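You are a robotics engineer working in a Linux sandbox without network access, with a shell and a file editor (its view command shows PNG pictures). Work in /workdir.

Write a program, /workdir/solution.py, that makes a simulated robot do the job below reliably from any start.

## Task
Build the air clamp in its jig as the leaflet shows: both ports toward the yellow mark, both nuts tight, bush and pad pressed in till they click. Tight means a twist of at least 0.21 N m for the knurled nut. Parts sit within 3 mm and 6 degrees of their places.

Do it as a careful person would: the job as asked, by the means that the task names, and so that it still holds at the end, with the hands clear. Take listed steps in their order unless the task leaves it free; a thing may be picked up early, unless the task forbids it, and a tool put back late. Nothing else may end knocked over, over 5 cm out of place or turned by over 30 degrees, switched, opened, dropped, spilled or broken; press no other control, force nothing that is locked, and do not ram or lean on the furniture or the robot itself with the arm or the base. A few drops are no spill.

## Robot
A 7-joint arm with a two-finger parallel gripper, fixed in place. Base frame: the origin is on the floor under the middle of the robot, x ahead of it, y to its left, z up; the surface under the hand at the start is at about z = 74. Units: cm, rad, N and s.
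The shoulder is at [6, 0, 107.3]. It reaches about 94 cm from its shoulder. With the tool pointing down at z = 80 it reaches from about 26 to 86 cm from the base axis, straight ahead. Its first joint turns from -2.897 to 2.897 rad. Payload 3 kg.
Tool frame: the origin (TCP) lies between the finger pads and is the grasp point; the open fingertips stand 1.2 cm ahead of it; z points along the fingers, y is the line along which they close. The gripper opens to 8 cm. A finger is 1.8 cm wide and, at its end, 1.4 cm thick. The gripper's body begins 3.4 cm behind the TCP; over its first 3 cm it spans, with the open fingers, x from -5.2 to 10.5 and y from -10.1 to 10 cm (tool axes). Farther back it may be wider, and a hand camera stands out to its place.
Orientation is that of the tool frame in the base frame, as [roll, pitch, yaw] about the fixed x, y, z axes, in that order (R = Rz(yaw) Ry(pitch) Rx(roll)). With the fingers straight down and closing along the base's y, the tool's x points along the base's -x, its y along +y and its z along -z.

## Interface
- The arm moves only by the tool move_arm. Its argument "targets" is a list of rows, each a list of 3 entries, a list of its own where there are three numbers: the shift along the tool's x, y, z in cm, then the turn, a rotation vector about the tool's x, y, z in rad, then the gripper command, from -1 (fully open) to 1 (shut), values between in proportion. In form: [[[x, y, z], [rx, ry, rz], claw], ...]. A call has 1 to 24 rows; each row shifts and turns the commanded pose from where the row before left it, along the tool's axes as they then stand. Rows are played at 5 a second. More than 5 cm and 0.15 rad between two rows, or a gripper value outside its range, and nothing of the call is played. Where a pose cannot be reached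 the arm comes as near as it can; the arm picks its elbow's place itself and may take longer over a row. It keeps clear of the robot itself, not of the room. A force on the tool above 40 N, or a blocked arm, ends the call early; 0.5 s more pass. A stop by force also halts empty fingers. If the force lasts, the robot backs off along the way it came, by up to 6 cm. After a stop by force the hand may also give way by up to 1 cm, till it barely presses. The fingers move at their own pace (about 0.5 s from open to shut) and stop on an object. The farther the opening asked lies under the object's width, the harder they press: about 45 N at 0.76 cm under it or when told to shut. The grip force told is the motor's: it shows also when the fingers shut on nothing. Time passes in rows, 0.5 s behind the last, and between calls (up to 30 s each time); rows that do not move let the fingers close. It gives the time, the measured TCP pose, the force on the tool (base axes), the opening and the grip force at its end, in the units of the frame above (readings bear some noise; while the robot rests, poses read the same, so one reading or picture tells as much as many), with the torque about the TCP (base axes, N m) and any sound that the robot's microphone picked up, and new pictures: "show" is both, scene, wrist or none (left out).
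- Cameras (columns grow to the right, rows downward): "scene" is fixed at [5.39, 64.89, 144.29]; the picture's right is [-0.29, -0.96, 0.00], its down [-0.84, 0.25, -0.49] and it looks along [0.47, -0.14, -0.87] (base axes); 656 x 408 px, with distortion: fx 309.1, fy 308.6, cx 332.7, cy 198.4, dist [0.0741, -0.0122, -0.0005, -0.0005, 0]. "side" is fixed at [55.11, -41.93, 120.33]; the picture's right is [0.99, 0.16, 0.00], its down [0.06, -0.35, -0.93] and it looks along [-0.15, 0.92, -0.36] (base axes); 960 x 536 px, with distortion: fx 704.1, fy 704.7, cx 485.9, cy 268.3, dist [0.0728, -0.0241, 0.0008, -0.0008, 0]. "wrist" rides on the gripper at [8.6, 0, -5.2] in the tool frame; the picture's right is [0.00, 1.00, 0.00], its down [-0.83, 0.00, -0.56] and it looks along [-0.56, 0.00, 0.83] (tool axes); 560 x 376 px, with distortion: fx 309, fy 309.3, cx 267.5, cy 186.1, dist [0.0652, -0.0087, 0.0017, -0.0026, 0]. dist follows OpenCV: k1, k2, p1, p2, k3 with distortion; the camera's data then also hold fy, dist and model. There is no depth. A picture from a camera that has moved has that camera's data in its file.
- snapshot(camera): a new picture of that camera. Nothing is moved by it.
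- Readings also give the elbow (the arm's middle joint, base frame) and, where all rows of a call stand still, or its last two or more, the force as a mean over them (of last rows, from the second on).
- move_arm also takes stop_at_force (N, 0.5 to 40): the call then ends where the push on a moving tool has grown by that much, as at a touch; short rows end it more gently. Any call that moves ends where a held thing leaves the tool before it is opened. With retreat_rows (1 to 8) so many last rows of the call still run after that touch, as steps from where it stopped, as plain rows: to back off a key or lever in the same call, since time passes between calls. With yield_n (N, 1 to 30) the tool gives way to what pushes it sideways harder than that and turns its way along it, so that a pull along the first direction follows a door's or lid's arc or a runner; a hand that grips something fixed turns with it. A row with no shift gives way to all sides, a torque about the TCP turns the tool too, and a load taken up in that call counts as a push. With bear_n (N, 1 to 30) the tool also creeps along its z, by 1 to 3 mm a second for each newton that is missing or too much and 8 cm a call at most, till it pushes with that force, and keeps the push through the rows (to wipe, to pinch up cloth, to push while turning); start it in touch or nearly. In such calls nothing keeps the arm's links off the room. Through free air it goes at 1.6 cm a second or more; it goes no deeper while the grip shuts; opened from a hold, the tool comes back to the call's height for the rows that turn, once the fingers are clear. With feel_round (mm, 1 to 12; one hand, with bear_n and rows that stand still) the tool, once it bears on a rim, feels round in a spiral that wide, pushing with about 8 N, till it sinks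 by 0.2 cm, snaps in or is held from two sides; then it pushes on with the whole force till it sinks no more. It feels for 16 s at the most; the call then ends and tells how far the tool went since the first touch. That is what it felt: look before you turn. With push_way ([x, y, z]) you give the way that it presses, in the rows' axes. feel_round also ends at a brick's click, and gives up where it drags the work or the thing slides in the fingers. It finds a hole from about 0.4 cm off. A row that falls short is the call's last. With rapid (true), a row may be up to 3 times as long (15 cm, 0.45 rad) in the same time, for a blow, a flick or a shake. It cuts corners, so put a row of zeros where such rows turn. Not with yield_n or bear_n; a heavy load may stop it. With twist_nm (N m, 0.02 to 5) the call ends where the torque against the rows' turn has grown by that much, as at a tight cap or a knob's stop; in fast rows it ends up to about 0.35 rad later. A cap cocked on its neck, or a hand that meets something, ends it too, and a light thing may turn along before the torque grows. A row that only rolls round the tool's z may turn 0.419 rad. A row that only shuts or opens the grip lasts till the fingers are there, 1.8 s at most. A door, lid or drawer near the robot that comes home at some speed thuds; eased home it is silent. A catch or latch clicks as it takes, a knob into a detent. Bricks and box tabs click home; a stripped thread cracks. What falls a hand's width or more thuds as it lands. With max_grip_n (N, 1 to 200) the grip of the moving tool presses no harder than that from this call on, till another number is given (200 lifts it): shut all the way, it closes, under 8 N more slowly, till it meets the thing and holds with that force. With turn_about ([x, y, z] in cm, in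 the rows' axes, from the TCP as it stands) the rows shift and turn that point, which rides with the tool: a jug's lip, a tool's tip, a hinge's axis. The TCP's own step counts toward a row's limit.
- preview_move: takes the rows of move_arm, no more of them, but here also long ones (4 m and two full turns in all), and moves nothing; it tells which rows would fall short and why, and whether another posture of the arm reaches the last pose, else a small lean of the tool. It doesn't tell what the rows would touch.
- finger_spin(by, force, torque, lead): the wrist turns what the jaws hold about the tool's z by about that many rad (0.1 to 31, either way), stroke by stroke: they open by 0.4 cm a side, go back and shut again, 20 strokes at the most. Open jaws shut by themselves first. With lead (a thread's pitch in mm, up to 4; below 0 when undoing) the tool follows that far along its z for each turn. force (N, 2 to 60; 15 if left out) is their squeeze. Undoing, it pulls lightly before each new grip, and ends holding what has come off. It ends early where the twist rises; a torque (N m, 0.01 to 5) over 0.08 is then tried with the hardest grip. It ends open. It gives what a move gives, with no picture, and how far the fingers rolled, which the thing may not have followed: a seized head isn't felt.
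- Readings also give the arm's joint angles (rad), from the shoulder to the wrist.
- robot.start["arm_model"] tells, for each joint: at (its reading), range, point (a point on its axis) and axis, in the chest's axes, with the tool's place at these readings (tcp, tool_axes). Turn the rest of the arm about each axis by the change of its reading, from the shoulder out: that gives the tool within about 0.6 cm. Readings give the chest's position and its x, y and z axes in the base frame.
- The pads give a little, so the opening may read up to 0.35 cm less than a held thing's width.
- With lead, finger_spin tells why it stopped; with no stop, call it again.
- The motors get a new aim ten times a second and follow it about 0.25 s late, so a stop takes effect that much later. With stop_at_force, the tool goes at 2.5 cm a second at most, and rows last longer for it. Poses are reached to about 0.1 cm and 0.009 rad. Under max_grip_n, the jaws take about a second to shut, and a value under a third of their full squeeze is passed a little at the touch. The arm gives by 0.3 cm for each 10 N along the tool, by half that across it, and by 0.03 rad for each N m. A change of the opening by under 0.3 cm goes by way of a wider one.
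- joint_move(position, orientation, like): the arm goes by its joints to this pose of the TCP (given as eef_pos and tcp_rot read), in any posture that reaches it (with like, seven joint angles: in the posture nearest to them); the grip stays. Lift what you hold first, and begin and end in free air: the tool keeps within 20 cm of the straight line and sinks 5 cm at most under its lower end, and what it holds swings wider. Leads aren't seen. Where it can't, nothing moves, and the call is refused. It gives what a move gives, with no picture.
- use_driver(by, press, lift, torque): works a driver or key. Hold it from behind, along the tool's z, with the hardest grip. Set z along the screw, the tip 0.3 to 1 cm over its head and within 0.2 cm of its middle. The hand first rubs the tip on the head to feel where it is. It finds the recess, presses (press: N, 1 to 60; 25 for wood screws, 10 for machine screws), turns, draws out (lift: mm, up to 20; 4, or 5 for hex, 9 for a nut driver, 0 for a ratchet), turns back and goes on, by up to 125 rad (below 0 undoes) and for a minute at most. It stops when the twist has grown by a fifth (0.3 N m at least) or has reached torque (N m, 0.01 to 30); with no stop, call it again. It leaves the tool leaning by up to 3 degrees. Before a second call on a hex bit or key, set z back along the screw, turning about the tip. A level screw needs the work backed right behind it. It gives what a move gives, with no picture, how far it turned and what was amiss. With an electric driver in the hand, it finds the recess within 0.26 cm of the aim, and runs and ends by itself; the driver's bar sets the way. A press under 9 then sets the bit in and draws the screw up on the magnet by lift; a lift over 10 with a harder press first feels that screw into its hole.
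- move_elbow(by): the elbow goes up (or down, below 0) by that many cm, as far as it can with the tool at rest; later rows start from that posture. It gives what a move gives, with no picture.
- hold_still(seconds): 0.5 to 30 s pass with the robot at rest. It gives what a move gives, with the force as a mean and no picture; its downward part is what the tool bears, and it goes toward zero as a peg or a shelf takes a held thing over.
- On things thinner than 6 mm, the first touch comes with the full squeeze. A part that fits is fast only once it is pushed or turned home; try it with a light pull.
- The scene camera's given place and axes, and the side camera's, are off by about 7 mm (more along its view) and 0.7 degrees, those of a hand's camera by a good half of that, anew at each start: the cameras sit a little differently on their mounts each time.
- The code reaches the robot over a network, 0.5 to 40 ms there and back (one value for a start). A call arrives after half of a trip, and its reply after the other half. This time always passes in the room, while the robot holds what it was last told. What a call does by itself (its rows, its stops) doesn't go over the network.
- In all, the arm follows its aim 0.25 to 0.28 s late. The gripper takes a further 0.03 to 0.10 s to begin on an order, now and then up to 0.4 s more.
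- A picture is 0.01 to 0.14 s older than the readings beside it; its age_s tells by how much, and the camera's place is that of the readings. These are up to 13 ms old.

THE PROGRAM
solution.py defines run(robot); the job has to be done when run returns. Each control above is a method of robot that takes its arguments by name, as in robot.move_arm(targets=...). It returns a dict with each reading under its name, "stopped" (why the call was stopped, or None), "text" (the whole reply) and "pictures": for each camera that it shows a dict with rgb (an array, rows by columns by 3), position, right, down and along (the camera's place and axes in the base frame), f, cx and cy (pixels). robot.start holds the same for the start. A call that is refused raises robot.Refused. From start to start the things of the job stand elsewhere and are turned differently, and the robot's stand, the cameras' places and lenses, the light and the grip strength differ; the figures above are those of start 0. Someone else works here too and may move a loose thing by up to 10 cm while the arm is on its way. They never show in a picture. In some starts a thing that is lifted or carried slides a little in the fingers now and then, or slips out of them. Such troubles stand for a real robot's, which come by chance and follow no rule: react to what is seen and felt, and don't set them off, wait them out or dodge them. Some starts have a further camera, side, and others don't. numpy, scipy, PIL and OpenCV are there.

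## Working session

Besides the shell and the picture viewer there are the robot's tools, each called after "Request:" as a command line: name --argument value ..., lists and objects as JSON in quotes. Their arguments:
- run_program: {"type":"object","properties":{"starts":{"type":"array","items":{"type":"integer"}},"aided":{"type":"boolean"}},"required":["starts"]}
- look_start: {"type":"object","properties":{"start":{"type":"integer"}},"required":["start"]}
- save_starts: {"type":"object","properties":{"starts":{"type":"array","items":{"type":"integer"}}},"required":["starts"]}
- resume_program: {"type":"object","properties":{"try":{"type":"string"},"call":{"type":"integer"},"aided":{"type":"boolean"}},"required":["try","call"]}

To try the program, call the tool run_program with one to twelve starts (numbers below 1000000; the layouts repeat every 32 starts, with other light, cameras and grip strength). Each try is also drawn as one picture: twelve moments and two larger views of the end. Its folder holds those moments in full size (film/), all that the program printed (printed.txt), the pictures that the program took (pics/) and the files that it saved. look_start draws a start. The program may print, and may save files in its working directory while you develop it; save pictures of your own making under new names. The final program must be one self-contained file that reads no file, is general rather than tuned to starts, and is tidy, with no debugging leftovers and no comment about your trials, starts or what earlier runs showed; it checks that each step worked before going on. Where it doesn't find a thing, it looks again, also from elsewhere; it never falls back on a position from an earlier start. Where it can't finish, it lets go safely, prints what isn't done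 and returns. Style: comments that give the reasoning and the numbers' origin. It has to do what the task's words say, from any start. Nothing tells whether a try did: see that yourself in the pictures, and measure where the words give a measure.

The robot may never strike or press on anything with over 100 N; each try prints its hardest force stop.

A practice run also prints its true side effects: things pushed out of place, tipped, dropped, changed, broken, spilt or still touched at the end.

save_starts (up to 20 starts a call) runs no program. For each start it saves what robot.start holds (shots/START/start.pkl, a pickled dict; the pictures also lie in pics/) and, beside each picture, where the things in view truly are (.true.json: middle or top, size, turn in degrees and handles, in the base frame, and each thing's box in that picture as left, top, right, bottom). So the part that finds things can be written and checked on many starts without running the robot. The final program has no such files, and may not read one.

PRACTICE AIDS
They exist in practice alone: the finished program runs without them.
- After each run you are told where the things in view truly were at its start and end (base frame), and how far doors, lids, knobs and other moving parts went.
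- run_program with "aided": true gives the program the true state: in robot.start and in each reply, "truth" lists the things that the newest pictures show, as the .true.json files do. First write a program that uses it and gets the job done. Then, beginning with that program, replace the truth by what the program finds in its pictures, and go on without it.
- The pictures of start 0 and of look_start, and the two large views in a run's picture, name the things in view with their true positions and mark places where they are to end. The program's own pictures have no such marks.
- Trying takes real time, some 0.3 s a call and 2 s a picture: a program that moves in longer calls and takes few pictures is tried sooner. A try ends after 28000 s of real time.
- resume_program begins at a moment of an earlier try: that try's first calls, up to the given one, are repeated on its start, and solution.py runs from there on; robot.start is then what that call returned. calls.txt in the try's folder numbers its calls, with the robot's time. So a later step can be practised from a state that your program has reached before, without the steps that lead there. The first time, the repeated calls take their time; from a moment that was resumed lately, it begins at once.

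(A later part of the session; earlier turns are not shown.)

```bash
cd /workdir && cat src/a_geometry.py src/c_arm.py
```

```text
"""Builds the air clamp in its jig, in the leaflet's order.

Everything is located with the wrist camera, by fitting the parts' outlines to its pictures. The
camera's mounting error is first calibrated on the jig. Each part is looked at before it is
gripped, measured again in the fingers, lowered by feel and checked once it is let go.
Units: cm, rad, N. Part sizes were measured in calibrated close-ups of the parts.
"""
import re
from contextlib import suppress
from functools import cached_property, partial
from itertools import product

import cv2
import numpy as np
from scipy.spatial.transform import Rotation

UP = np.array([0.0, 0.0, 1.0])
BENCH_Z = 74.0                               # given; refined by the calibration
SHOULDER = np.array([6.0, 0.0, 107.3])       # given
TIP, PAD_HALF, PALM = 1.2, 0.9, 3.4          # given: fingertips ahead, half a finger, body behind


class Trouble(Exception):
    """The job cannot go on."""


class Mishap(Trouble):
    """A step went wrong in a way that a fresh look and another try may mend."""


# ------------------------------------------------------------------------------------ geometry

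def rotation(vector):
    return Rotation.from_rotvec(vector).as_matrix()


def turn_z(angle):
    c, s = np.cos(angle), np.sin(angle)
    return np.array([[c, -s, 0.0], [s, c, 0.0], [0.0, 0.0, 1.0]])


def wrap(angle):
    return (angle + np.pi) % (2 * np.pi) - np.pi


def polar(angle, radius=1.0):
    return np.array([radius * np.cos(angle), radius * np.sin(angle), 0.0])


def unit(vectors):
    return vectors / np.linalg.norm(vectors, axis=-1, keepdims=True)


def bearing(point):
    """Direction of a point as seen from the shoulder."""
    return np.arctan2(point[1] - SHOULDER[1], point[0] - SHOULDER[0])


def apart(a, b):
    """Horizontal distance."""
    return float(np.hypot(a[0] - b[0], a[1] - b[1]))


class Pose:
    """A rigid transform: place p and axes R (as columns)."""

    def __init__(self, p=(0.0, 0.0, 0.0), R=np.eye(3)):
        self.p, self.R = np.array(p, float), np.array(R, float)

    def __matmul__(self, other):
        return Pose(self.apply(other.p), self.R @ other.R)

    def inverse(self):
        return Pose(-self.p @ self.R, self.R.T)

    def apply(self, points):
        return np.asarray(points, float) @ self.R.T + self.p

    def local(self, points):
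        return (np.asarray(points, float) - self.p) @ self.R

    def shifted(self, by):
        return Pose(self.p + by, self.R)

    def nudged(self, twist):
        """Shifted by twist[:3] and turned about its own origin by twist[3:], in the outer axes."""
        return Pose(self.p + twist[:3], rotation(twist[3:]) @ self.R)

    @property
    def yaw(self):
        return np.arctan2(self.R[1, 0], self.R[0, 0])

    @property
    def tilt(self):
        return np.arccos(np.clip(self.R[2, 2], -1.0, 1.0))


def standing(x, y, z, yaw=0.0):
    return Pose((x, y, z), turn_z(yaw))


def tool_axes(heading, lean=0.0):
    """Fingers down with the camera looking toward `heading`; `lean` tips them that way too."""
    return turn_z(heading) @ rotation([0.0, -lean, 0.0]) @ np.diag([-1.0, 1.0, -1.0])


def heading_of(R):
    return np.arctan2(-R[0, 1], R[1, 1])


# -------------------------------------------------------------------------------------- shapes

class Shape:
    """A rigid thing made of upright tubes and boxes, with the edges that a picture shows of it.

    tubes: (x, y, bore radius, radius, z0, z1, chamfer); boxes: (x0, x1, y0, y1, z0, z1).
    dark_boxes show their outline only; of blank_boxes no edge is used. marks are further lines.
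    """

    def __init__(self, tubes=(), boxes=(), dark_boxes=(), blank_boxes=(), bores=(), marks=(),
                 spacing=0.25):
        self.tubes = np.array(tubes, float).reshape(-1, 7)
        self.boxes = np.array([*boxes, *dark_boxes, *blank_boxes], float).reshape(-1, 6)
        self.spacing = spacing
        curves = [self._line(a, b) for a, b in marks]
        curves += [self._circle(*bore) for bore in bores]
        self._rims = [(*self._circle(x, y, z, r), facing, end, chamfer)
                      for x, y, bore, radius, z0, z1, chamfer in self.tubes
                      for z, end in ((z0, -1), (z1, 1)) for r, facing in ((radius, 1), (bore, -1)) if r]
        for box in boxes:
            curves += [self._line(a, b) for a, b, _, _ in self._box_edges(box)]
        self._fixed = curves
        self._dark = [(self._line(a, b), a, n, m)
                      for box in dark_boxes for a, b, n, m in self._box_edges(box)]
        corners = [(x + s * r, y + s * r, z) for x, y, _, r, z0, z1, _ in self.tubes
                   for s, z in ((-1, z0), (1, z1))]
        corners += [tuple(box[k::2]) for box in self.boxes for k in (0, 1)]
        corners += [end for mark in marks for end in mark]
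        self.low, self.high = np.min(corners, axis=0), np.max(corners, axis=0)
        self.middle = (self.low + self.high) / 2
        self.reach = np.linalg.norm(self.high - self.low) / 2

    def _line(self, a, b):
        a, b = np.array(a, float), np.array(b, float)
        length = np.linalg.norm(b - a)
        count = max(2, int(length / (1.6 * self.spacing)))
        share = (np.arange(count)[:, None] + 1.0) / (count + 1)
        return a + share * (b - a), np.tile((b - a) / length, (count, 1))

    def _circle(self, x, y, z, radius):
        count = int(np.clip(2 * np.pi * radius / self.spacing, 14, 44))
        a = np.linspace(0, 2 * np.pi, count, endpoint=False)
        return (np.c_[x + radius * np.cos(a), y + radius * np.sin(a), np.full(count, z)],
                np.c_[-np.sin(a), np.cos(a), np.zeros(count)])

    @staticmethod
    def _box_edges(box):
        """Each edge of some length, with the normals of the two faces that meet in it."""
        span, axes = np.reshape(box, (3, 2)).astype(float), np.eye(3)
        for k in range(3):
            if span[k, 1] - span[k, 0] < 0.95:
                continue
            i, j = (k + 1) % 3, (k + 2) % 3
            for u in (0, 1):
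                for v in (0, 1):
                    base = axes[i] * span[i, u] + axes[j] * span[j, v]
                    yield (base + axes[k] * span[k, 0], base + axes[k] * span[k, 1],
                           axes[i] * (2 * u - 1), axes[j] * (2 * v - 1))

    def edges(self, eye):
        """Points and tangents of the edges that `eye` sees, all in the shape's own axes."""
        curves = list(self._fixed)
        curves += [line for line, a, n, m in self._dark if ((eye - a) @ n) * ((eye - a) @ m) < 0]
        for corner, tangents, facing, end, chamfer in self._rims:
            # A chamfered rim has two edges. It shows at the one that is its outline, else between them.
            wall = facing * np.cross(tangents, UP)
            to_wall, to_end = ((eye - corner) * wall).sum(1), (eye - corner)[:, 2] * end
            to_chamfer = to_wall + to_end
            share = np.where(to_chamfer * to_end < 0, 1.0, np.where(to_chamfer * to_wall < 0, 0.0, 0.5))[:, None]
            shown = (to_wall > 0) | (to_end > 0)
            curves.append(((corner - chamfer * (share * wall + (1 - share) * end * UP))[shown], tangents[shown]))
        for x, y, _, radius, z0, z1, chamfer in self.tubes:
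            distance = np.hypot(eye[0] - x, eye[1] - y)
            if z1 - z0 > 0.85 and distance > 1.5 * radius:
                toward, off = np.arctan2(eye[1] - y, eye[0] - x), np.arccos(radius / distance)
                for side in (-1, 1):
                    foot = np.array([x, y, 0.0]) + polar(toward + side * off, radius)
                    curves.append(self._line(foot + UP * (z0 + chamfer), foot + UP * (z1 - chamfer)))
        points, tangents = (np.vstack(c) for c in zip(*curves))
        shown = ~self.hides(points, eye, own=True)
        return points[shown], tangents[shown]

    @cached_property
    def spheres(self):
        """The surface as spheres (x, y, z, radius), for keeping the hand clear of it."""
        def spaced(a, b, step=0.6):
            return np.linspace(a, b, int((b - a) / step) + 2)

        found = []
        for x, y, _, radius, z0, z1, _ in self.tubes:
            if radius < 0.7:
                found += [(x, y, z, radius) for z in spaced(z0, z1 - radius / 2, 0.4)]
            else:
                found += [(x + radius * np.cos(a), y + radius * np.sin(a), z, 0.0)
                          for a in spaced(0, 2 * np.pi, 0.6 / radius)[1:] for z in spaced(z0, z1, 1.0)]
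                found.append((x, y, z1, 0.0))
        for x0, x1, y0, y1, z0, z1 in self.boxes:
            found += [(x, y, z1, 0.0) for x in spaced(x0, x1, 0.9) for y in spaced(y0, y1, 0.9)]
        return np.array(found)

    def laid(self, place, R):
        """The pose, turned by R, with its middle over `place` and its lowest point at that height."""
        return Pose([*(place - R @ self.middle)[:2], place[2] + self.depth(R)], R)

    def depth(self, R):
        """How far it reaches below its origin when it is turned by R."""
        corners = [rim[0] for rim in self._rims] + [list(product(*box.reshape(3, 2))) for box in self.boxes]
        return -(np.vstack(corners) @ R[2]).min()

    def hides(self, points, eye, own=False):
        """Which points have this shape between them and the eye.

        For its own edges the shape is taken a little thinner, for other things a little thicker,
        so that no edge is looked for right beside the outline of something in front.
        """
        ray = eye - points
        ray = np.where(np.abs(ray) < 1e-9, 1e-9, ray)
        hidden = np.zeros(len(points), bool)
        for x, y, bore, radius, z0, z1, chamfer in self.tubes:
            grow = -(0.02 + chamfer) if own else 0.12
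            ends = (np.array([[z0 - min(grow, 0)], [z1 + grow]]) - points[:, 2]) / ray[:, 2]
            t0, t1 = np.clip(ends.min(0), 0, 1), np.clip(ends.max(0), 0, 1)
            start, flat = points[:, :2] - (x, y), ray[:, :2]
            nearest = np.clip(-(start * flat).sum(1) / (flat * flat).sum(1), t0, t1)
            r = [np.hypot(*(start + t[:, None] * flat).T) for t in (nearest, t0, t1)]
            hit = (t1 > t0) & (r[0] < radius + grow)
            hidden |= hit & (np.maximum(r[1], r[2]) > bore - grow) if bore else hit
        for box in self.boxes:
            grow = -0.02 if own else 0.12
            a, b = (box[0::2] - grow - points) / ray, (box[1::2] + grow - points) / ray
            hidden |= np.maximum(np.minimum(a, b).max(1), 0) < np.minimum(np.maximum(a, b).min(1), 1)
        return hidden


def outline(x0, x1, y0, y1, z):
    corners = [(x0, y0, z), (x1, y0, z), (x1, y1, z), (x0, y1, z)]
    return [(corners[k], corners[k - 1]) for k in range(4)]


def mirrored(x0, x1, *rest):
    return [(x0, x1, *rest), (-x1, -x0, *rest)]


# A part's origin is the middle of its underside. The ports, and the jig's yellow mark, lie at -y.
TIE = 4.4                                    # tie rods either side of the axis
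PLATE = 1.0                                  # thickness of the jig's plate
SHAPES = {
    "jig": Shape(
        dark_boxes=mirrored(5.6, 6.6, -1.8, 1.8, PLATE, 1.7) + mirrored(2.8, 5.2, 2.6, 3.6, PLATE, 1.7)
        + mirrored(2.8, 5.2, -3.6, -2.6, PLATE, 1.7),
        blank_boxes=[(-9.15, 9.15, -5.75, 4.75, 0, PLATE)],
        marks=outline(-3.0, 3.0, -5.73, -4.2, PLATE) + outline(-9.14, 9.14, -5.74, 4.74, PLATE)),
    "rear block": Shape(
        boxes=[(-5.48, 5.48, -2.48, 2.48, 0, 1.97)], blank_boxes=[(-0.7, 0.7, -4.2, -2.5, 0.4, 1.8)],
        tubes=[(0, 0, 0, 1.95, 1.97, 2.55, 0.12), (0, 0, 0, 0.52, 2.55, 3.2, 0.1),
               (TIE, 0, 0, 0.38, 1.97, 13.2, 0.12), (-TIE, 0, 0, 0.38, 1.97, 13.2, 0.12)]),
    "front block": Shape(
        boxes=[(-5.48, 5.48, -2.48, 2.48, 0, 2.58)], blank_boxes=[(-0.7, 0.7, -4.2, -2.5, 0.8, 2.3)],
        bores=[(0, 0, 2.58, 1.01), (TIE, 0, 2.58, 0.56), (-TIE, 0, 2.58, 0.56)]),
    "ring": Shape(tubes=[(0, 0, 0.62, 1.5, 0, 0.8, 0.08)], spacing=0.2),
    "barrel": Shape(tubes=[(0, 0, 2.06, 2.33, 0, 8.0, 0.05)]),
    "piston": Shape(tubes=[(0, 0, 0, 1.95, 0, 1.55, 0.08), (0, 0, 0, 0.58, 1.55, 12.6, 0.16)]),
    "spacer": Shape(tubes=[(0, 0, 0.61, 1.2, 0, 2.0, 0.04)], spacing=0.2),
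    "bush": Shape(tubes=[(0, 0, 0, 0.9, 0, 1.4, 0.1), (0, 0, 0.61, 1.32, 1.4, 2.3, 0.08)],
                  bores=[(0, 0, 0, 0.61)], spacing=0.2),
    "washer": Shape(tubes=[(0, 0, 0.44, 1.15, 0, 0.4, 0.04)], spacing=0.15),
    "nut": Shape(tubes=[(0, 0, 0, 0.72, 0, 0.9, 0.1), (0, 0, 0.41, 1.48, 0.9, 1.8, 0.08)],
                 bores=[(0, 0, 0, 0.41)], spacing=0.2),
    "pad": Shape(tubes=[(0, 0, 0, 1.3, 0, 2.0, 0.14)], bores=[(0, 0, 0, 0.62)], spacing=0.2),
    "holder": Shape(
        dark_boxes=[(-4.18, 4.18, -1.78, 1.78, 0, 0.78)],
        bores=[(2.2, 0, 2.33, 0.38), (-2.2, 0, 2.33, 0.38)]),
}
# The tilts at which a round part can come to rest: one for each side of its profile's convex hull.
FLAT, OVER = np.pi / 2, np.pi
RESTS = {"ring": (0, FLAT), "barrel": (0, FLAT), "piston": (0, 1.69), "spacer": (0, FLAT), "washer": (0,),
         "bush": (0, 1.28, FLAT, OVER), "nut": (0, 0.7, FLAT, OVER), "pad": (0, FLAT, OVER)}


def finger_boxes(opening):
    """Both fingers in the tool's axes: the given tip, and the thicker shank behind it."""
    w = opening / 2
    boxes = [(-PAD_HALF, PAD_HALF, w, w + 1.45, -0.7, TIP), (-1.05, 1.05, w + 0.1, w + 2.0, -1.6, -0.7),
             (-1.05, 1.05, w + 0.1, w + 2.65, -PALM, -1.6)]
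    return boxes + [(x0, x1, -y1, -y0, z0, z1) for x0, x1, y0, y1, z0, z1 in boxes]


class Part:
    """A thing of the job. Its pose is in the base frame, or in the tool's while it is held."""

    def __init__(self, kind, pose):
        self.kind, self.shape, self.pose = kind, SHAPES[kind], pose
        self.held = False
        self.fitted = False                  # built into the clamp
        self.peg = None                      # for a washer on the holder: its place along it

    def world(self, tool):
        return tool @ self.pose if self.held else self.pose

    @property
    def top(self):
        return self.pose.p[2] + self.shape.high[2]

    @property
    def floor(self):
        return self.pose.p[2] - self.shape.depth(self.pose.R)

    @property
    def middle(self):
        return self.pose.apply(self.shape.middle)

    @property
    def azimuth(self):
        """The way that its axis points when it lies."""
        return np.arctan2(self.pose.R[1, 2], self.pose.R[0, 2])

    def spheres(self, pose=None):
        spheres = self.shape.spheres
        return np.c_[(pose or self.pose).apply(spheres[:, :3]), spheres[:, 3]]


# ----------------------------------------------------------------------------------------- arm

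HEADING_RANGE = (-1.55, 3.3)    # heading less bearing that keeps joint 7 well within its range
SWIVELS = np.linspace(-0.5, 0.5, 5)          # of a raised elbow, about the line from shoulder to hand
SETTLE = 3                      # resting rows: the arm lags 0.3 s and a picture is 0.14 s old


def wrist_point(tool):
    """Where joints 5 and 6 meet: 20.7 behind the TCP and 8.8 toward the robot (from arm_model)."""
    z = tool.R[:, 2]
    outward = np.cross(polar(bearing(tool.p) + np.pi / 2), z)
    return tool.p - 20.7 * z + 8.8 * unit(outward)


def forearm_spheres(tool):
    """Middles of spheres that cover wrist and forearm, for each place that the elbow may take.

    The wrist lies on the elbow's side of the tool's axis, and the forearm bulges 8.2 along joint 6.
    The forearm's axis starts about 40.7 from the shoulder and 45 from the hand's hub (arm_model).
    """
    z = tool.R[:, 2]
    hub = tool.p - 20.7 * z
    span, out = np.linalg.norm(hub - SHOULDER), unit(hub - SHOULDER)
    along, side = (span ** 2 + 40.7 ** 2 - 45.0 ** 2) / (2 * span), unit(np.cross(UP, out))
    aside = np.outer(np.cos(SWIVELS), np.cross(out, side)) + np.outer(np.sin(SWIVELS), side)
    elbows = SHOULDER + along * out + np.sqrt(max(40.7 ** 2 - along ** 2, 25.0)) * aside
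    pins = unit(np.cross(z, elbows - hub))
    wrists = hub + 8.8 * np.cross(pins, z)
    back = unit(elbows - wrists)
    return np.vstack([hub, wrists, wrists + 8.2 * pins, wrists + 6.0 * pins + 11.0 * back, wrists + 22.0 * back])


def stretch(tool):
    """Shoulder to wrist; 71.9 with the arm straight (from arm_model)."""
    return float(np.linalg.norm(wrist_point(tool) - SHOULDER))


def pointing(tool):
    """The way that the fingers point: away from the shoulder, to the left of that, and up."""
    return turn_z(bearing(tool.p)).T @ tool.R[:, 2]


def twist_of(tool):
    """The heading relative to the bearing, on the branch that joint 7 allows."""
    middle = sum(HEADING_RANGE) / 2
    return middle + wrap(heading_of(tool.R) - bearing(tool.p) - middle)


class Arm:
    """Moves the tool to poses in the base frame. `aim` is the commanded pose, `tool` the measured."""

    def __init__(self, robot):
        self.robot, self.reading = robot, robot.start
        self.mount = Mount(robot.start)
        self.aim, self.claw = self.tool, -1.0
        self.sounds = []
        self.stuck = False                           # a row has fallen short since the last unwinding

    @property
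    def tool(self):
        return tool_pose(self.reading)

    @property
    def opening(self):
        return self.reading["opening"]

    @property
    def clicked(self):
        """Whether the last sound of a press fit was that of its going home."""
        return bool(self.sounds) and self.sounds[-1] != "pop"

    @property
    def leaning(self):
        """Whether a link of the arm touched something in the last call."""
        return "leant on" in self.reading.get("text", "")

    @property
    def flipped(self):
        """Whether joint 5 has turned the wrist over, as it does for a hand that points far out."""
        return abs(self.reading["joint angles"][4]) > np.pi / 2

    def play(self, poses, look=False, rest=0, **options):
        """Runs through the poses, a row each. Returns why it stopped early, or None."""
        poses = list(poses)
        poses += [poses[-1] if poses else self.aim] * max(rest, SETTLE * look)
        while poses:
            rows, first = [], self.aim
            for pose in poses[:24]:
                step = self.aim.inverse() @ pose
                rows.append([step.p.tolist(), Rotation.from_matrix(step.R).as_rotvec().tolist(), self.claw])
                self.aim = Pose(pose.p, Rotation.from_matrix(pose.R).as_matrix())
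            poses = poses[24:]
            if look and not poses:
                options["show"] = "wrist"
            self.reading = self.robot.move_arm(targets=rows, **options)
            heard = "".join(re.findall(r"heard:.*", self.reading["text"]))
            self.sounds += re.findall(r"snap|click|pop", heard)
            stopped, way = self.reading["stopped"], self.aim.p - first.p
            if "out of reach" in self.reading["text"]:
                stopped, self.stuck = stopped or "out of reach", True
            if stopped and "row's line" in stopped and way.any():      # the robot tells where its aim is now
                self.aim = Pose(first.p + way * ((self.tool.p - first.p) @ way) / (way @ way), self.aim.R)
            elif stopped:
                self.aim = self.tool
            if stopped:
                return stopped
        return None

    def reckon(self):
        """Rows are relative, so `aim` drifts on long ways. At rest in free air it is drawn to the tool."""
        turn = Rotation.from_matrix(self.tool.R @ self.aim.R.T).as_rotvec()
        self.aim = self.aim.nudged(np.r_[0.7 * (self.tool.p - self.aim.p), 0.4 * turn])

    def raise_elbow(self):
        """The elbow stays where the last swing left it, maybe far out to a side; it belongs on top."""
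        side = polar(bearing(self.tool.apply((0, 0, -20.7))) + np.pi / 2)
        if abs((self.reading["elbow"] - SHOULDER) @ side) > 7.0:     # 0.3 rad of swivel
            self.reading = self.robot.move_elbow(by=20.0)

    def unwind(self, goal):
        """Goes to the goal by the joints, into the plain posture: elbow on top, joints 3 and 5 at zero."""
        self.reading = self.robot.joint_move(
            position=goal.p.tolist(), orientation=Rotation.from_matrix(goal.R).as_euler("xyz").tolist(),
            like=[float(bearing(goal.p)), 0.0, 0.0, 2.2, 0.0, 1.2, -float(twist_of(goal))])
        self.aim, self.stuck = self.tool, False

    def line(self, goal, step=3.0, start=None):
        """Poses along the straight way to the goal; rows stay within 5 cm and 0.15 rad."""
        start = start or self.aim
        turn = Rotation.from_matrix(goal.R @ start.R.T).as_rotvec()
        count = int(max(np.linalg.norm(goal.p - start.p) / step, np.linalg.norm(turn) / 0.12)) + 1
        return [start.nudged(np.r_[goal.p - start.p, turn] * k / count) for k in range(1, count + 1)]

    def swing(self, goal, start=None):
        """Poses round the shoulder to the goal, with the hand turning the way joint 7 can."""
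        ends = []
        for pose in (start or self.aim, goal):
            lean = Rotation.from_matrix(tool_axes(heading_of(pose.R)).T @ pose.R).as_rotvec()
            ends.append(np.r_[bearing(pose.p), apart(pose.p, SHOULDER), pose.p[2], twist_of(pose), lean])
        a, b = ends
        way = np.hypot(np.linalg.norm(b[1:3] - a[1:3]), (b[0] - a[0]) * max(a[1], b[1]))
        turn = np.hypot(b[0] + b[3] - a[0] - a[3], np.linalg.norm(b[4:] - a[4:]))
        count = int(1.25 * max(way / 4.2, turn / 0.135)) + 1
        poses = []
        for k in range(1, count + 1):
            share = k / count
            s = a + (b - a) * (share - 0.2 * np.sin(2 * np.pi * share) / (2 * np.pi))   # eased ends
            place = SHOULDER * (1, 1, 0) + polar(s[0], s[1]) + UP * s[2]
            poses.append(Pose(place, tool_axes(s[0] + s[3]) @ rotation(s[4:])))
        return poses

    def view(self, held=None):
        """A picture from where the arm rests, taken with the last move if that asked for one."""
        if "wrist" not in self.reading["pictures"] or self.reading["stopped"]:
            self.play([], look=True)
        return View(self.reading, self.mount, held)

    def set_opening(self, opening):
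        """Takes effect with the next rows."""
        self.claw = float(np.clip(1.0 - opening / 4.0, -1.0, 1.0))

    def feel(self, goal, force, speed=2.5, **options):
        """Goes straight to the goal at `speed` cm/s; True if a touch of `force` ended that early.

        The last 5 mm go at 0.8 cm/s at most, so that a touch there is a soft one.
        """
        way = goal.p - self.aim.p
        poses = self.line(goal, min(speed, 0.8) / 5)
        if np.linalg.norm(way) > 0.7:
            near = goal.shifted(-0.5 * way / np.linalg.norm(way))
            poses = self.line(near, speed / 5) + self.line(goal, min(speed, 0.8) / 5, near)
        return bool(self.play(poses, stop_at_force=force, **options))

    def roll(self, angle, step=0.4, **options):
        """Turns about the tool's z; positive is the way a nut goes on. Such rows may turn 0.419 rad."""
        count, start = int(abs(angle) / step) + 1, self.aim
        return self.play([start @ standing(0, 0, 0, angle * k / count) for k in range(1, count + 1)], **options)

    def trim(self, miss, within):
        """Friction leaves the arm up to 1 mm off its aim; the aim is set off till `miss()` is small."""
        for _ in range(5):
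            if np.linalg.norm(miss()) < within or self.leaning:
                return
            self.play(self.line(self.aim.shifted(0.7 * miss())), rest=2)
```

```bash
cd /workdir && cat src/b_vision.py
```

```text
# -------------------------------------------------------------------------------------- vision

FAINT_EDGE = 0.035        # contrast per pixel (bench = 1) that stands clear of grain and soft shadows
CLEAR_EDGE = 0.12         # from this contrast on an edge counts in full


class Mount:
    """Where the wrist camera sits on the tool; shared by all views, so calibrating updates them."""

    def __init__(self, reading):
        picture = reading["pictures"]["wrist"]
        axes = np.c_[picture["right"], picture["down"], picture["along"]]
        camera = Pose(picture["position"], Rotation.from_matrix(axes).as_matrix())
        self.pose = tool_pose(reading).inverse() @ camera


def tool_pose(reading):
    return Pose(reading["eef_pos"], Rotation.from_euler("xyz", reading["tcp_rot"]).as_matrix())


class View:
    """One wrist picture with the tool's pose at that moment."""

    def __init__(self, reading, mount, held=None):
        picture = reading["pictures"]["wrist"]
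        self.mount, self.tool = mount, tool_pose(reading)
        self.carried = [Part(held.kind, held.world(self.tool))] if held else []
        self.fingers = Shape(blank_boxes=finger_boxes(reading["opening"]))
        self.focal = np.array([picture["f"], picture["fy"]])
        self.centre = np.array([picture["cx"], picture["cy"]])
        self.distortion = picture["dist"]
        image = cv2.GaussianBlur(picture["rgb"].astype(np.float32), (0, 0), 0.6)
        # Most of the brighter pixels show the grey bench: they set white balance and exposure.
        sample = image[::4, ::4].reshape(-1, 3)
        level = sample.sum(1)
        bench = np.median(sample[level >= np.percentile(level, 55)], axis=0)
        self.image = image / bench.astype(np.float32)
        self.size = np.array(image.shape[1::-1])
        # The colour structure tensor: squared contrast per pixel across any direction.
        gx, gy = (cv2.Sobel(self.image, -1, *order) / 8 for order in ((1, 0), (0, 1)))
        self.tensor = np.dstack([(gx * gx).sum(2), (gx * gy).sum(2), (gy * gy).sum(2)])

    @property
    def camera(self):
        return self.tool @ self.mount.pose

    def project(self, points):
        """Pixels of base-frame points; what lies behind or far beside the camera goes off-picture."""
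        q = self.camera.local(points)
        depth = np.maximum(q[..., 2], 1e-3)
        x, y = np.clip(q[..., 0] / depth, -1.6, 1.6), np.clip(q[..., 1] / depth, -1.6, 1.6)
        k1, k2, p1, p2, _ = self.distortion
        r2 = x * x + y * y
        radial = 1 + k1 * r2 + k2 * r2 * r2
        bent = np.stack([x * radial + 2 * p1 * x * y + p2 * (r2 + 2 * x * x),
                         y * radial + 2 * p2 * x * y + p1 * (r2 + 2 * y * y)], -1)
        return bent * self.focal + self.centre

    def onto(self, pixels, z):
        """Where the rays through these pixels meet the level plane at height z."""
        camera = self.camera
        ideal = cv2.undistortPoints(((pixels - self.centre) / self.focal)[:, None], np.eye(3),
                                    np.array(self.distortion))[:, 0]
        rays = np.c_[ideal, np.ones(len(ideal))] @ camera.R.T
        return camera.p + rays * ((z - camera.p[2]) / np.minimum(rays[:, 2], -0.05))[:, None]

    @cached_property
    def edge_pixels(self):
        """The picture's edges: pixels, directions along them and weights."""
        xx, xy, yy = np.moveaxis(self.tensor, -1, 0)
        angle = 0.5 * np.arctan2(2 * xy, xx - yy)
        contrast = np.sqrt((xx + yy + np.hypot(xx - yy, 2 * xy)) / 2)
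        dx, dy = ((1000 * contrast * f(angle)).astype(np.int16) for f in (np.cos, np.sin))
        v, u = np.nonzero(cv2.Canny(dx, dy, 1000 * FAINT_EDGE, 1500 * FAINT_EDGE, L2gradient=True))
        along = np.c_[-np.sin(angle[v, u]), np.cos(angle[v, u])]
        return np.c_[u, v].astype(float), along, np.minimum(contrast[v, u] / CLEAR_EDGE, 1.0)

    def edges_on(self, z):
        """The edges as if they lay at height z: places, unit normals and weighted lengths."""
        pixels, along, weight = self.edge_pixels
        places = self.onto(pixels, z)[:, :2]
        steps = self.onto(pixels + along, z)[:, :2] - places
        length = np.linalg.norm(steps, axis=1)
        near = length < 0.35                         # farther off, a pixel is too coarse to tell
        return places[near], (steps[:, ::-1] * (-1, 1) / length[:, None])[near], (weight * length)[near]

    def patches(self, colour, z, gap):
        """Middle, length, width and direction of each patch of a colour, laid at height z."""
        kernel = cv2.getStructuringElement(cv2.MORPH_ELLIPSE, (gap, gap))
        mask = cv2.morphologyEx(colours(self.image)[colour].astype(np.uint8), cv2.MORPH_CLOSE, kernel)
        for contour in cv2.findContours(mask, cv2.RETR_EXTERNAL, cv2.CHAIN_APPROX_NONE)[0]:
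            if len(contour) > 12:
                outline = self.onto(contour[:, 0].astype(float), z)[:, :2].astype(np.float32)
                middle, (a, b), angle = cv2.minAreaRect(outline)
                yield np.array(middle), max(a, b), min(a, b), np.radians(angle) + (a < b) * np.pi / 2

    def best_shift(self, pixels, normals, reach):
        """The shift, of up to `reach` pixels, that puts most of an outline on edges."""
        steps = np.arange(-reach, reach + 1)
        shifts = np.stack(np.meshgrid(steps, steps), -1).reshape(-1, 2)
        at = np.clip(np.rint(pixels).astype(int) + shifts[:, None], 0, self.size - 1)
        nx, ny = normals.T
        across = (self.tensor[at[..., 1], at[..., 0]] * np.c_[nx * nx, 2 * nx * ny, ny * ny]).sum(2)
        merit = np.tanh(np.sqrt(np.abs(across)) / CLEAR_EDGE).mean(1)
        return shifts[np.argmax(merit - 0.04 * (shifts ** 2).sum(1) / reach ** 2)]

    def inside(self, pixels, margin=4):
        return ((pixels > margin) & (pixels < self.size - 1 - margin)).all(-1)

    def screens(self, part, others):
        """What may hide the part: the others, and whatever else the hand held at the time."""
        return [other for other in others if other is not part and not other.held] + self.carried * (not part.held)

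    def clear(self, points, others=()):
        """Which points are in the picture and hidden neither by the fingers nor by other parts."""
        eye = self.camera.p
        shown = self.inside(self.project(points))
        if not shown.any():
            return shown
        shown &= ~self.fingers.hides(self.tool.local(points), self.tool.local(eye))
        rays = points - eye
        rays /= np.linalg.norm(rays, axis=1)[:, None]
        for other in others:
            pose = other.world(self.tool)
            middle = pose.apply(other.shape.middle) - eye
            if (middle @ middle - (rays @ middle) ** 2).min() < (other.shape.reach + 0.3) ** 2:
                shown &= ~other.shape.hides(pose.local(points), pose.local(eye))
        return shown

    def sample(self, pixels, mode=cv2.INTER_LINEAR):
        grid = np.asarray(pixels, np.float32).reshape(len(pixels), -1, 2)
        values = cv2.remap(self.image, grid[..., 0], grid[..., 1], mode, borderMode=cv2.BORDER_REPLICATE)
        return values.reshape(*np.shape(pixels)[:-1], 3)

    def edge_offsets(self, pixels, normals, radius):
        """Distance along each normal to the likeliest edge within `radius` pixels, and its contrast."""
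        step = 0.5
        t = np.arange(-radius - 1.0, radius + 1.01, step)
        line = pixels[:, None] + t[None, :, None] * normals[:, None]
        profile = self.sample(line, cv2.INTER_CUBIC)
        slope, t = np.linalg.norm(profile[:, 2:] - profile[:, :-2], axis=2), t[1:-1]
        peak = (slope[:, 1:-1] >= slope[:, :-2]) & (slope[:, 1:-1] > slope[:, 2:])
        merit = np.sqrt(slope[:, 1:-1]) * peak * np.exp(-0.8 * (t[1:-1] / radius) ** 2)
        rows, k = np.arange(len(pixels)), merit.argmax(1) + 1
        a, b, c = slope[rows, k - 1], slope[rows, k], slope[rows, k + 1]
        offset = t[k] + step * np.clip(0.5 * (a - c) / (a - 2 * b + c - 1e-9), -1, 1)
        return offset, b * peak[rows, k - 1]


ON_BENCH = (1.0, 1.0, 0, 0, 0, 0.2)          # how free a fit is in x, y, z and the turns about them


class Match:
    """A part's visible edge points in one view, and how far the picture's edges lie from them."""

    def __init__(self, part, view, others, radius, search=0):
        pose, camera = part.world(view.tool), view.camera
        points, tangents = part.shape.edges(pose.local(camera.p))
        points, tangents = pose.apply(points), tangents @ pose.R.T
        shown = view.clear(points, view.screens(part, others))
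        self.share = shown.mean() if len(shown) else 0.0
        self.count = int(shown.sum())
        self.points = points[shown]
        if not self.count:
            return
        self.pixels = view.project(self.points)
        along = view.project(self.points + 0.01 * tangents[shown]) - self.pixels
        normals = along[:, ::-1] * (-1, 1) / (np.linalg.norm(along, axis=1)[:, None] + 1e-12)
        shift = view.best_shift(self.pixels, normals, search) if search else np.zeros(2)
        self.offset, contrast = view.edge_offsets(self.pixels + shift, normals, radius)
        self.offset += normals @ shift
        self.found = contrast > FAINT_EDGE
        self.weight = self.found * np.minimum(contrast / CLEAR_EDGE, 1.0)
        # Pixels moved along the normal for each cm that a point moves in the base frame.
        q = camera.local(self.points)
        flat = normals * view.focal / q[:, 2:]
        self.gradient = np.c_[flat, -(flat * q[:, :2]).sum(1) / q[:, 2]] @ camera.R.T

    def jacobian(self, frame, origin):
        """Pixels per unit of a twist about `origin`, given in the axes `frame`."""
        return np.c_[self.gradient @ frame, np.cross(self.points - origin, self.gradient) @ frame]


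def fit(parts, views, others=(), freedom=ON_BENCH, search=6, radii=(3, 3, 2, 1.5, 1.5), mount_freedom=None):
    """Moves the parts until their outlines lie on the pictures' edges (robust Gauss-Newton).

    `freedom` is the spread expected about the first guess; 0 holds that coordinate. In the first
    round each outline is sought as a whole within `search` pixels, so that it cannot settle on a
    neighbouring edge. With `mount_freedom` the camera's mount is fitted along with the parts.
    """
    spread = np.concatenate([freedom] * len(parts) + [mount_freedom or (0,) * 6]).astype(float)
    free, moved = np.flatnonzero(spread), np.zeros(len(spread))
    for radius in radii:
        blocks, offsets, weights = [], [], []
        for k, part in enumerate(parts):
            for view in views:
                match = Match(part, view, others, radius, search)
                if match.count < 6:
                    continue
                block = np.zeros((match.count, len(spread)))
                # A held part moves along its own axes and turns about the TCP; any other in the base's axes.
                frame = (part.world(view.tool).R, view.tool.p) if part.held else (np.eye(3), part.pose.p)
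                block[:, 6 * k:6 * k + 6] = match.jacobian(*frame)
                block[:, -6:] = -match.jacobian(view.tool.R, view.camera.p)
                blocks.append(block[:, free])
                offsets.append(match.offset)
                weights.append(match.weight)
        if not blocks:
            return
        J, offset, weight = np.vstack(blocks), np.concatenate(offsets), np.concatenate(weights)
        # Neighbouring edge points share their errors, so each counts as if it were 1.5 px unsure.
        prior, step = (1.5 / spread[free]) ** 2, np.zeros(len(free))
        for scale in (radius + 2 * search, radius + search / 2, radius / 2, radius / 3, radius / 3):
            w = weight / (1 + ((offset - J @ step) / scale) ** 2) ** 2
            step = np.linalg.solve(J.T @ (J * w[:, None]) + np.diag(prior),
                                   J.T @ (w * offset) - prior * moved[free])
        twists = np.zeros(len(spread))
        twists[free] = step
        moved, search = moved + twists, 0
        for k, part in enumerate(parts):
            twist = twists[6 * k:6 * k + 6]
            if part.held:
                part.pose = Pose().nudged((twist.reshape(2, 3) @ part.pose.R.T).ravel()) @ part.pose
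            else:
                part.pose = part.pose.nudged(twist)
        views[0].mount.pose = views[0].mount.pose.nudged(twists[-6:])


def tally(part, views, others=()):
    """Outline points that the pictures bear out, those looked for, and the share of it that is in view."""
    hits = count = seen = 0
    for view in views:
        # One pixel may be off, or at close range the 0.7 mm that the outlines are good to.
        slack = np.clip(0.07 * view.focal[0] / np.linalg.norm(part.world(view.tool).p - view.camera.p), 1.0, 2.0)
        match = Match(part, view, others, slack + 1.0)
        if match.count:
            hits += (match.found & (np.abs(match.offset) < slack)).sum()
            count += match.count
            seen = max(seen, match.share)
    return hits, count, seen


def support(part, views, others=()):
    """Share of the part's visible outline that the pictures bear out, and how much of it is in view."""
    hits, count, seen = tally(part, views, others)
    return hits / max(count, 1), seen


class Plan:
    """A square grid on the bench."""

    def __init__(self, middle, half, cell):
        self.cell, self.corner, self.size = cell, np.array(middle[:2], float) - half, int(2 * half / cell)
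        self.xy = self.corner + cell * np.stack(np.meshgrid(*[np.arange(self.size)] * 2), -1)

    def cells(self, points):
        """Rows and columns of the points; those outside go to the border."""
        index = np.clip(np.rint((points[..., :2] - self.corner) / self.cell), 0, self.size - 1).astype(int)
        return index[..., 1], index[..., 0]

    def at(self, z, stride=1):
        xy = self.xy[::stride, ::stride]
        return np.dstack([xy, np.full(xy.shape[:2], z)])

    def peaks(self, votes, views, z, blur):
        """The places with the most votes for each view that shows them, best first."""
        cover = 0.7 + sum(view.inside(view.project(self.at(z, 8)), 0).astype(np.float32) for view in views)
        votes[[0, -1]] = votes[:, [0, -1]] = 0
        score = cv2.GaussianBlur(votes, (0, 0), blur / self.cell) / cv2.resize(cover, votes.shape)
        rows, columns = np.nonzero((score > 0) & (score == cv2.dilate(score, np.ones((9, 9), np.uint8))))
        return self.xy[rows, columns][np.argsort(-score[rows, columns])]


def colours(image):
    """Masks of the job's colours in a white-balanced picture, by ratios that shading leaves alone."""
    r, g, b = np.moveaxis(image + 0.02, -1, 0)
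    return {
        "blue": (b > 1.45 * r) & (b > 1.08 * g),
        "red": (r > 2.1 * g) & (g < 1.45 * b),
        "orange": (r > 1.45 * g) & (g > 1.45 * b),
        "yellow": (r < 1.45 * g) & (r > 0.95 * g) & (g > 1.28 * b),
        "black": np.maximum(np.maximum(r, g), b) < 0.36,
    }


def find_jig(view, bench_z):
    """The jig, if this view shows it: a yellow strip of the mark's size with the fences beside it."""
    best, best_score = None, 0.5
    for middle, length, width, angle in view.patches("yellow", bench_z + PLATE, 5):
        if not (4.5 < length < 7.5 and 0.9 < width < 2.6):
            continue
        for yaw in (angle + side + off for side in (0, np.pi) for off in (-0.07, 0, 0.07)):
            jig = Part("jig", standing(*(middle + polar(yaw + np.pi / 2, 4.96)[:2]), bench_z, yaw))
            fit([jig], [view], freedom=(1, 1, 0.7, 0, 0, 0.2), radii=(4, 4, 3, 2, 1.5))
            score, seen = support(jig, [view])
            if score > best_score and seen > 0.6:
                best, best_score = jig, score
    return best


def rim_candidates(kind, views, plan, bench_z, count):
    """Places where the views agree on circles like this part's level rims (a Hough vote)."""
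    _, _, bore, radius, _, top, chamfer = SHAPES[kind].tubes[0 if kind == "piston" else -1]
    rims = [radius - chamfer / 2] + [bore + chamfer / 2] * bool(bore)
    votes = np.zeros((plan.size, plan.size), np.float32)
    for view in views:
        places, normals, lengths = view.edges_on(bench_z + top)
        for r in rims:
            for side in (-1, 1):
                np.add.at(votes, plan.cells(places + side * r * normals), lengths / r)
    return [Part(kind, standing(*xy, bench_z)) for xy in plan.peaks(votes, views, bench_z + top, 0.16)[:count]]


def patch_candidates(kind, views, bench_z):
    """Patches of the colour and about the size of a block or of the washers' holder."""
    x0, x1, y0, y1, _, top = SHAPES[kind].boxes[0]
    tried = []
    for view in views:
        for gap in (3, 11):                          # the wider one bridges a tie rod in front
            for middle, length, width, angle in view.patches(TINT[kind], bench_z + top, gap):
                sized = -0.9 < length - (x1 - x0) < 2.5 and -0.9 < width - (y1 - y0) < 2.5
                if sized and all(apart(middle, other) > 0.5 for other in tried):
                    tried.append(middle)
                    yield Part(kind, standing(*middle, bench_z, angle))


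TINT = {"rear block": "blue", "front block": "blue", "holder": "black", "ring": "orange", "pad": "red",
        "washer": "black", "nut": "yellow", "bush": "yellow", "spacer": None, "barrel": None, "piston": None}


def top_colours(part, views, others=()):
    """White-balanced colours of the part's top face, from all views that show it."""
    if len(part.shape.boxes):
        x0, x1, y0, y1, _, z = part.shape.boxes[0]
        spots = np.array([(x * x1, y * y1, z) for x in (-0.85, -0.55, 0.55, 0.85) for y in (-0.75, 0.75)])
    else:
        _, _, bore, radius, _, z, _ = part.shape.tubes[0 if part.kind == "piston" else -1]
        spots = np.array([polar(a, (max(bore, 0.5) + radius) / 2) + UP * z for a in np.arange(12) * np.pi / 6])
    found = [np.zeros((0, 3))]
    for view in views:
        points = part.world(view.tool).apply(spots)
        shown = view.clear(points, view.screens(part, others))
        if shown.any():
            found.append(view.sample(view.project(points[shown])))
    return np.vstack(found)


def tinted(part, views, others=()):
    """Whether the part has its kind's colour; glare may whiten metal in some of the views."""
    spots = top_colours(part, views, others)
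    if not len(spots):
        return False
    shares = {name: mask.mean() for name, mask in colours(spots).items()}
    if TINT[part.kind]:
        return shares[TINT[part.kind]] > 0.3
    return sum(shares.values()) < 0.25


def port_evidence(block, views, others=()):
    """Above 0 if the port's blue collar shows at the block's -y, below 0 if it shows opposite."""
    middle = block.shape.boxes[0, 5] / 2 + 0.1
    collar = np.array([[(0.55 * np.cos(a), y, middle + 0.55 * np.sin(a)) for y in np.linspace(3.85, 4.3, 5)]
                       for a in np.linspace(0.6, np.pi - 0.6, 7)])
    evidence = 0.0
    for side in (-1, 1):
        levels = []
        for view in views:
            pose, eye = block.world(view.tool), view.camera.p
            points = pose.apply(collar * (1, side, 1))
            # Where the block lies before or behind the spot, its own blue would be taken for a collar.
            beyond = pose.local(points[:, 0] + 0.2 * (points[:, 0] - eye))
            body = Shape(blank_boxes=block.shape.boxes[:1] + (-0.2, 0.2) * 3)
            shown = view.clear(points[:, 2], view.screens(block, others))
            shown &= ~body.hides(beyond, pose.local(eye))
            if shown.sum() > 2:
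                r, _, b = np.moveaxis(view.sample(view.project(points[shown])), -1, 0)
                levels.append(((b - r) / (b + r + 0.1)).max(1).mean())
        evidence -= side * (np.median(levels) - 0.06 if levels else 0.0)
    return evidence


def find_parts(kinds, views, plan, bench_z, known, least=0.55):
    """One part for each entry of `kinds`, as far as the views show them; best borne out first."""
    scored = []
    for kind in set(kinds):
        if len(SHAPES[kind].boxes):
            candidates = patch_candidates(kind, views, bench_z)
        else:
            candidates = rim_candidates(kind, views, plan, bench_z, 8)
        for part in candidates:
            near = [view for view in views if view.inside(view.project(part.pose.p), -20)]
            if any(overlap(part, other) for other in known) or not tinted(part, near, known):
                continue
            fit([part], near, known, search=8 if len(part.shape.boxes) else 0)
            score, seen = support(part, near, known)
            if score > least and seen > 0.6 and tinted(part, near, known):
                scored.append((score, part))
    found, wanted = [], list(kinds)
    for _, part in sorted(scored, key=lambda entry: -entry[0]):
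        if part.kind in wanted and not any(overlap(part, other) for other in [*known, *found]):
            wanted.remove(part.kind)
            found.append(part)
            if part.kind.endswith("block") and port_evidence(part, views, [*known, *found]) < 0:
                part.pose = part.pose @ standing(0, 0, 0, np.pi)
    return found


def overlap(a, b):
    """Whether either part's middle lies within the other's footprint."""
    def within(part, point):
        return (np.abs(part.pose.local(point) - part.shape.middle) < (part.shape.high - part.shape.low) / 2)[:2].all()
    return not (a.held or b.held) and (within(a, b.pose.p) or within(b, a.pose.p))


def stray_places(kind, views, plan, floor, known, allowed):
    """Places on a level floor where edges gather that no known part explains, the likeliest first."""
    shape, votes = SHAPES[kind], np.zeros((plan.size, plan.size), np.float32)
    z = floor + min(shape.high[0], shape.high[2])    # about the height of its outline, however it lies
    for view in views:
        pixels, _, weights = view.edge_pixels
        if TINT[kind]:
            tint = cv2.dilate(colours(view.image)[TINT[kind]].astype(np.uint8), np.ones((5, 5), np.uint8))
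            weights = weights * tint[pixels[:, 1].astype(int), pixels[:, 0].astype(int)]
        points = view.onto(pixels, z)
        stray = view.clear(view.onto(pixels, floor + 0.15), known) & allowed(points)
        lengths = weights * np.linalg.norm(points - view.camera.p, axis=1)
        np.add.at(votes, plan.cells(points[stray]), lengths[stray])
    return [np.r_[xy, floor] for xy in plan.peaks(votes, views, z, 0.5 * shape.reach)]


def resting(kind, place, tilt, azimuth):
    return Part(kind, SHAPES[kind].laid(place, turn_z(azimuth) @ rotation([0.0, tilt, 0.0])))


def resting_guesses(kind, place):
    """The part in each way that it can rest there; turned in steps that move its ends by about 8 mm."""
    count = int(8 * SHAPES[kind].reach)
    return [resting(kind, place, tilt, 2 * np.pi * k / count)
            for tilt in RESTS[kind] for k in range(1 if tilt in (0, OVER) else count)]


def best_guess(guesses, views, known):
    """Fits the guesses and returns the best, if the close views bear it out.

    Points borne out count for it and the others against it: by their share alone, a guess that
    leaves out a bore which is plain to see would do as well as the right one.
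    """
    def merit(part):
        hits, count, _ = tally(part, views, known)
        return 2 * hits - count

    for part in guesses:
        fit([part], views, known, (2, 2, 0, 0, 0, 0.3), search=int(6 + 3 * part.shape.reach), radii=(4, 3))
    guesses = sorted(guesses, key=merit)[-8:]
    for part in guesses:
        fit([part], views, known, search=3)
    best = max((part for part in guesses if tinted(part, views, known)), key=merit, default=None)
    return best if best and support(best, views, known)[0] > 0.55 else None
```

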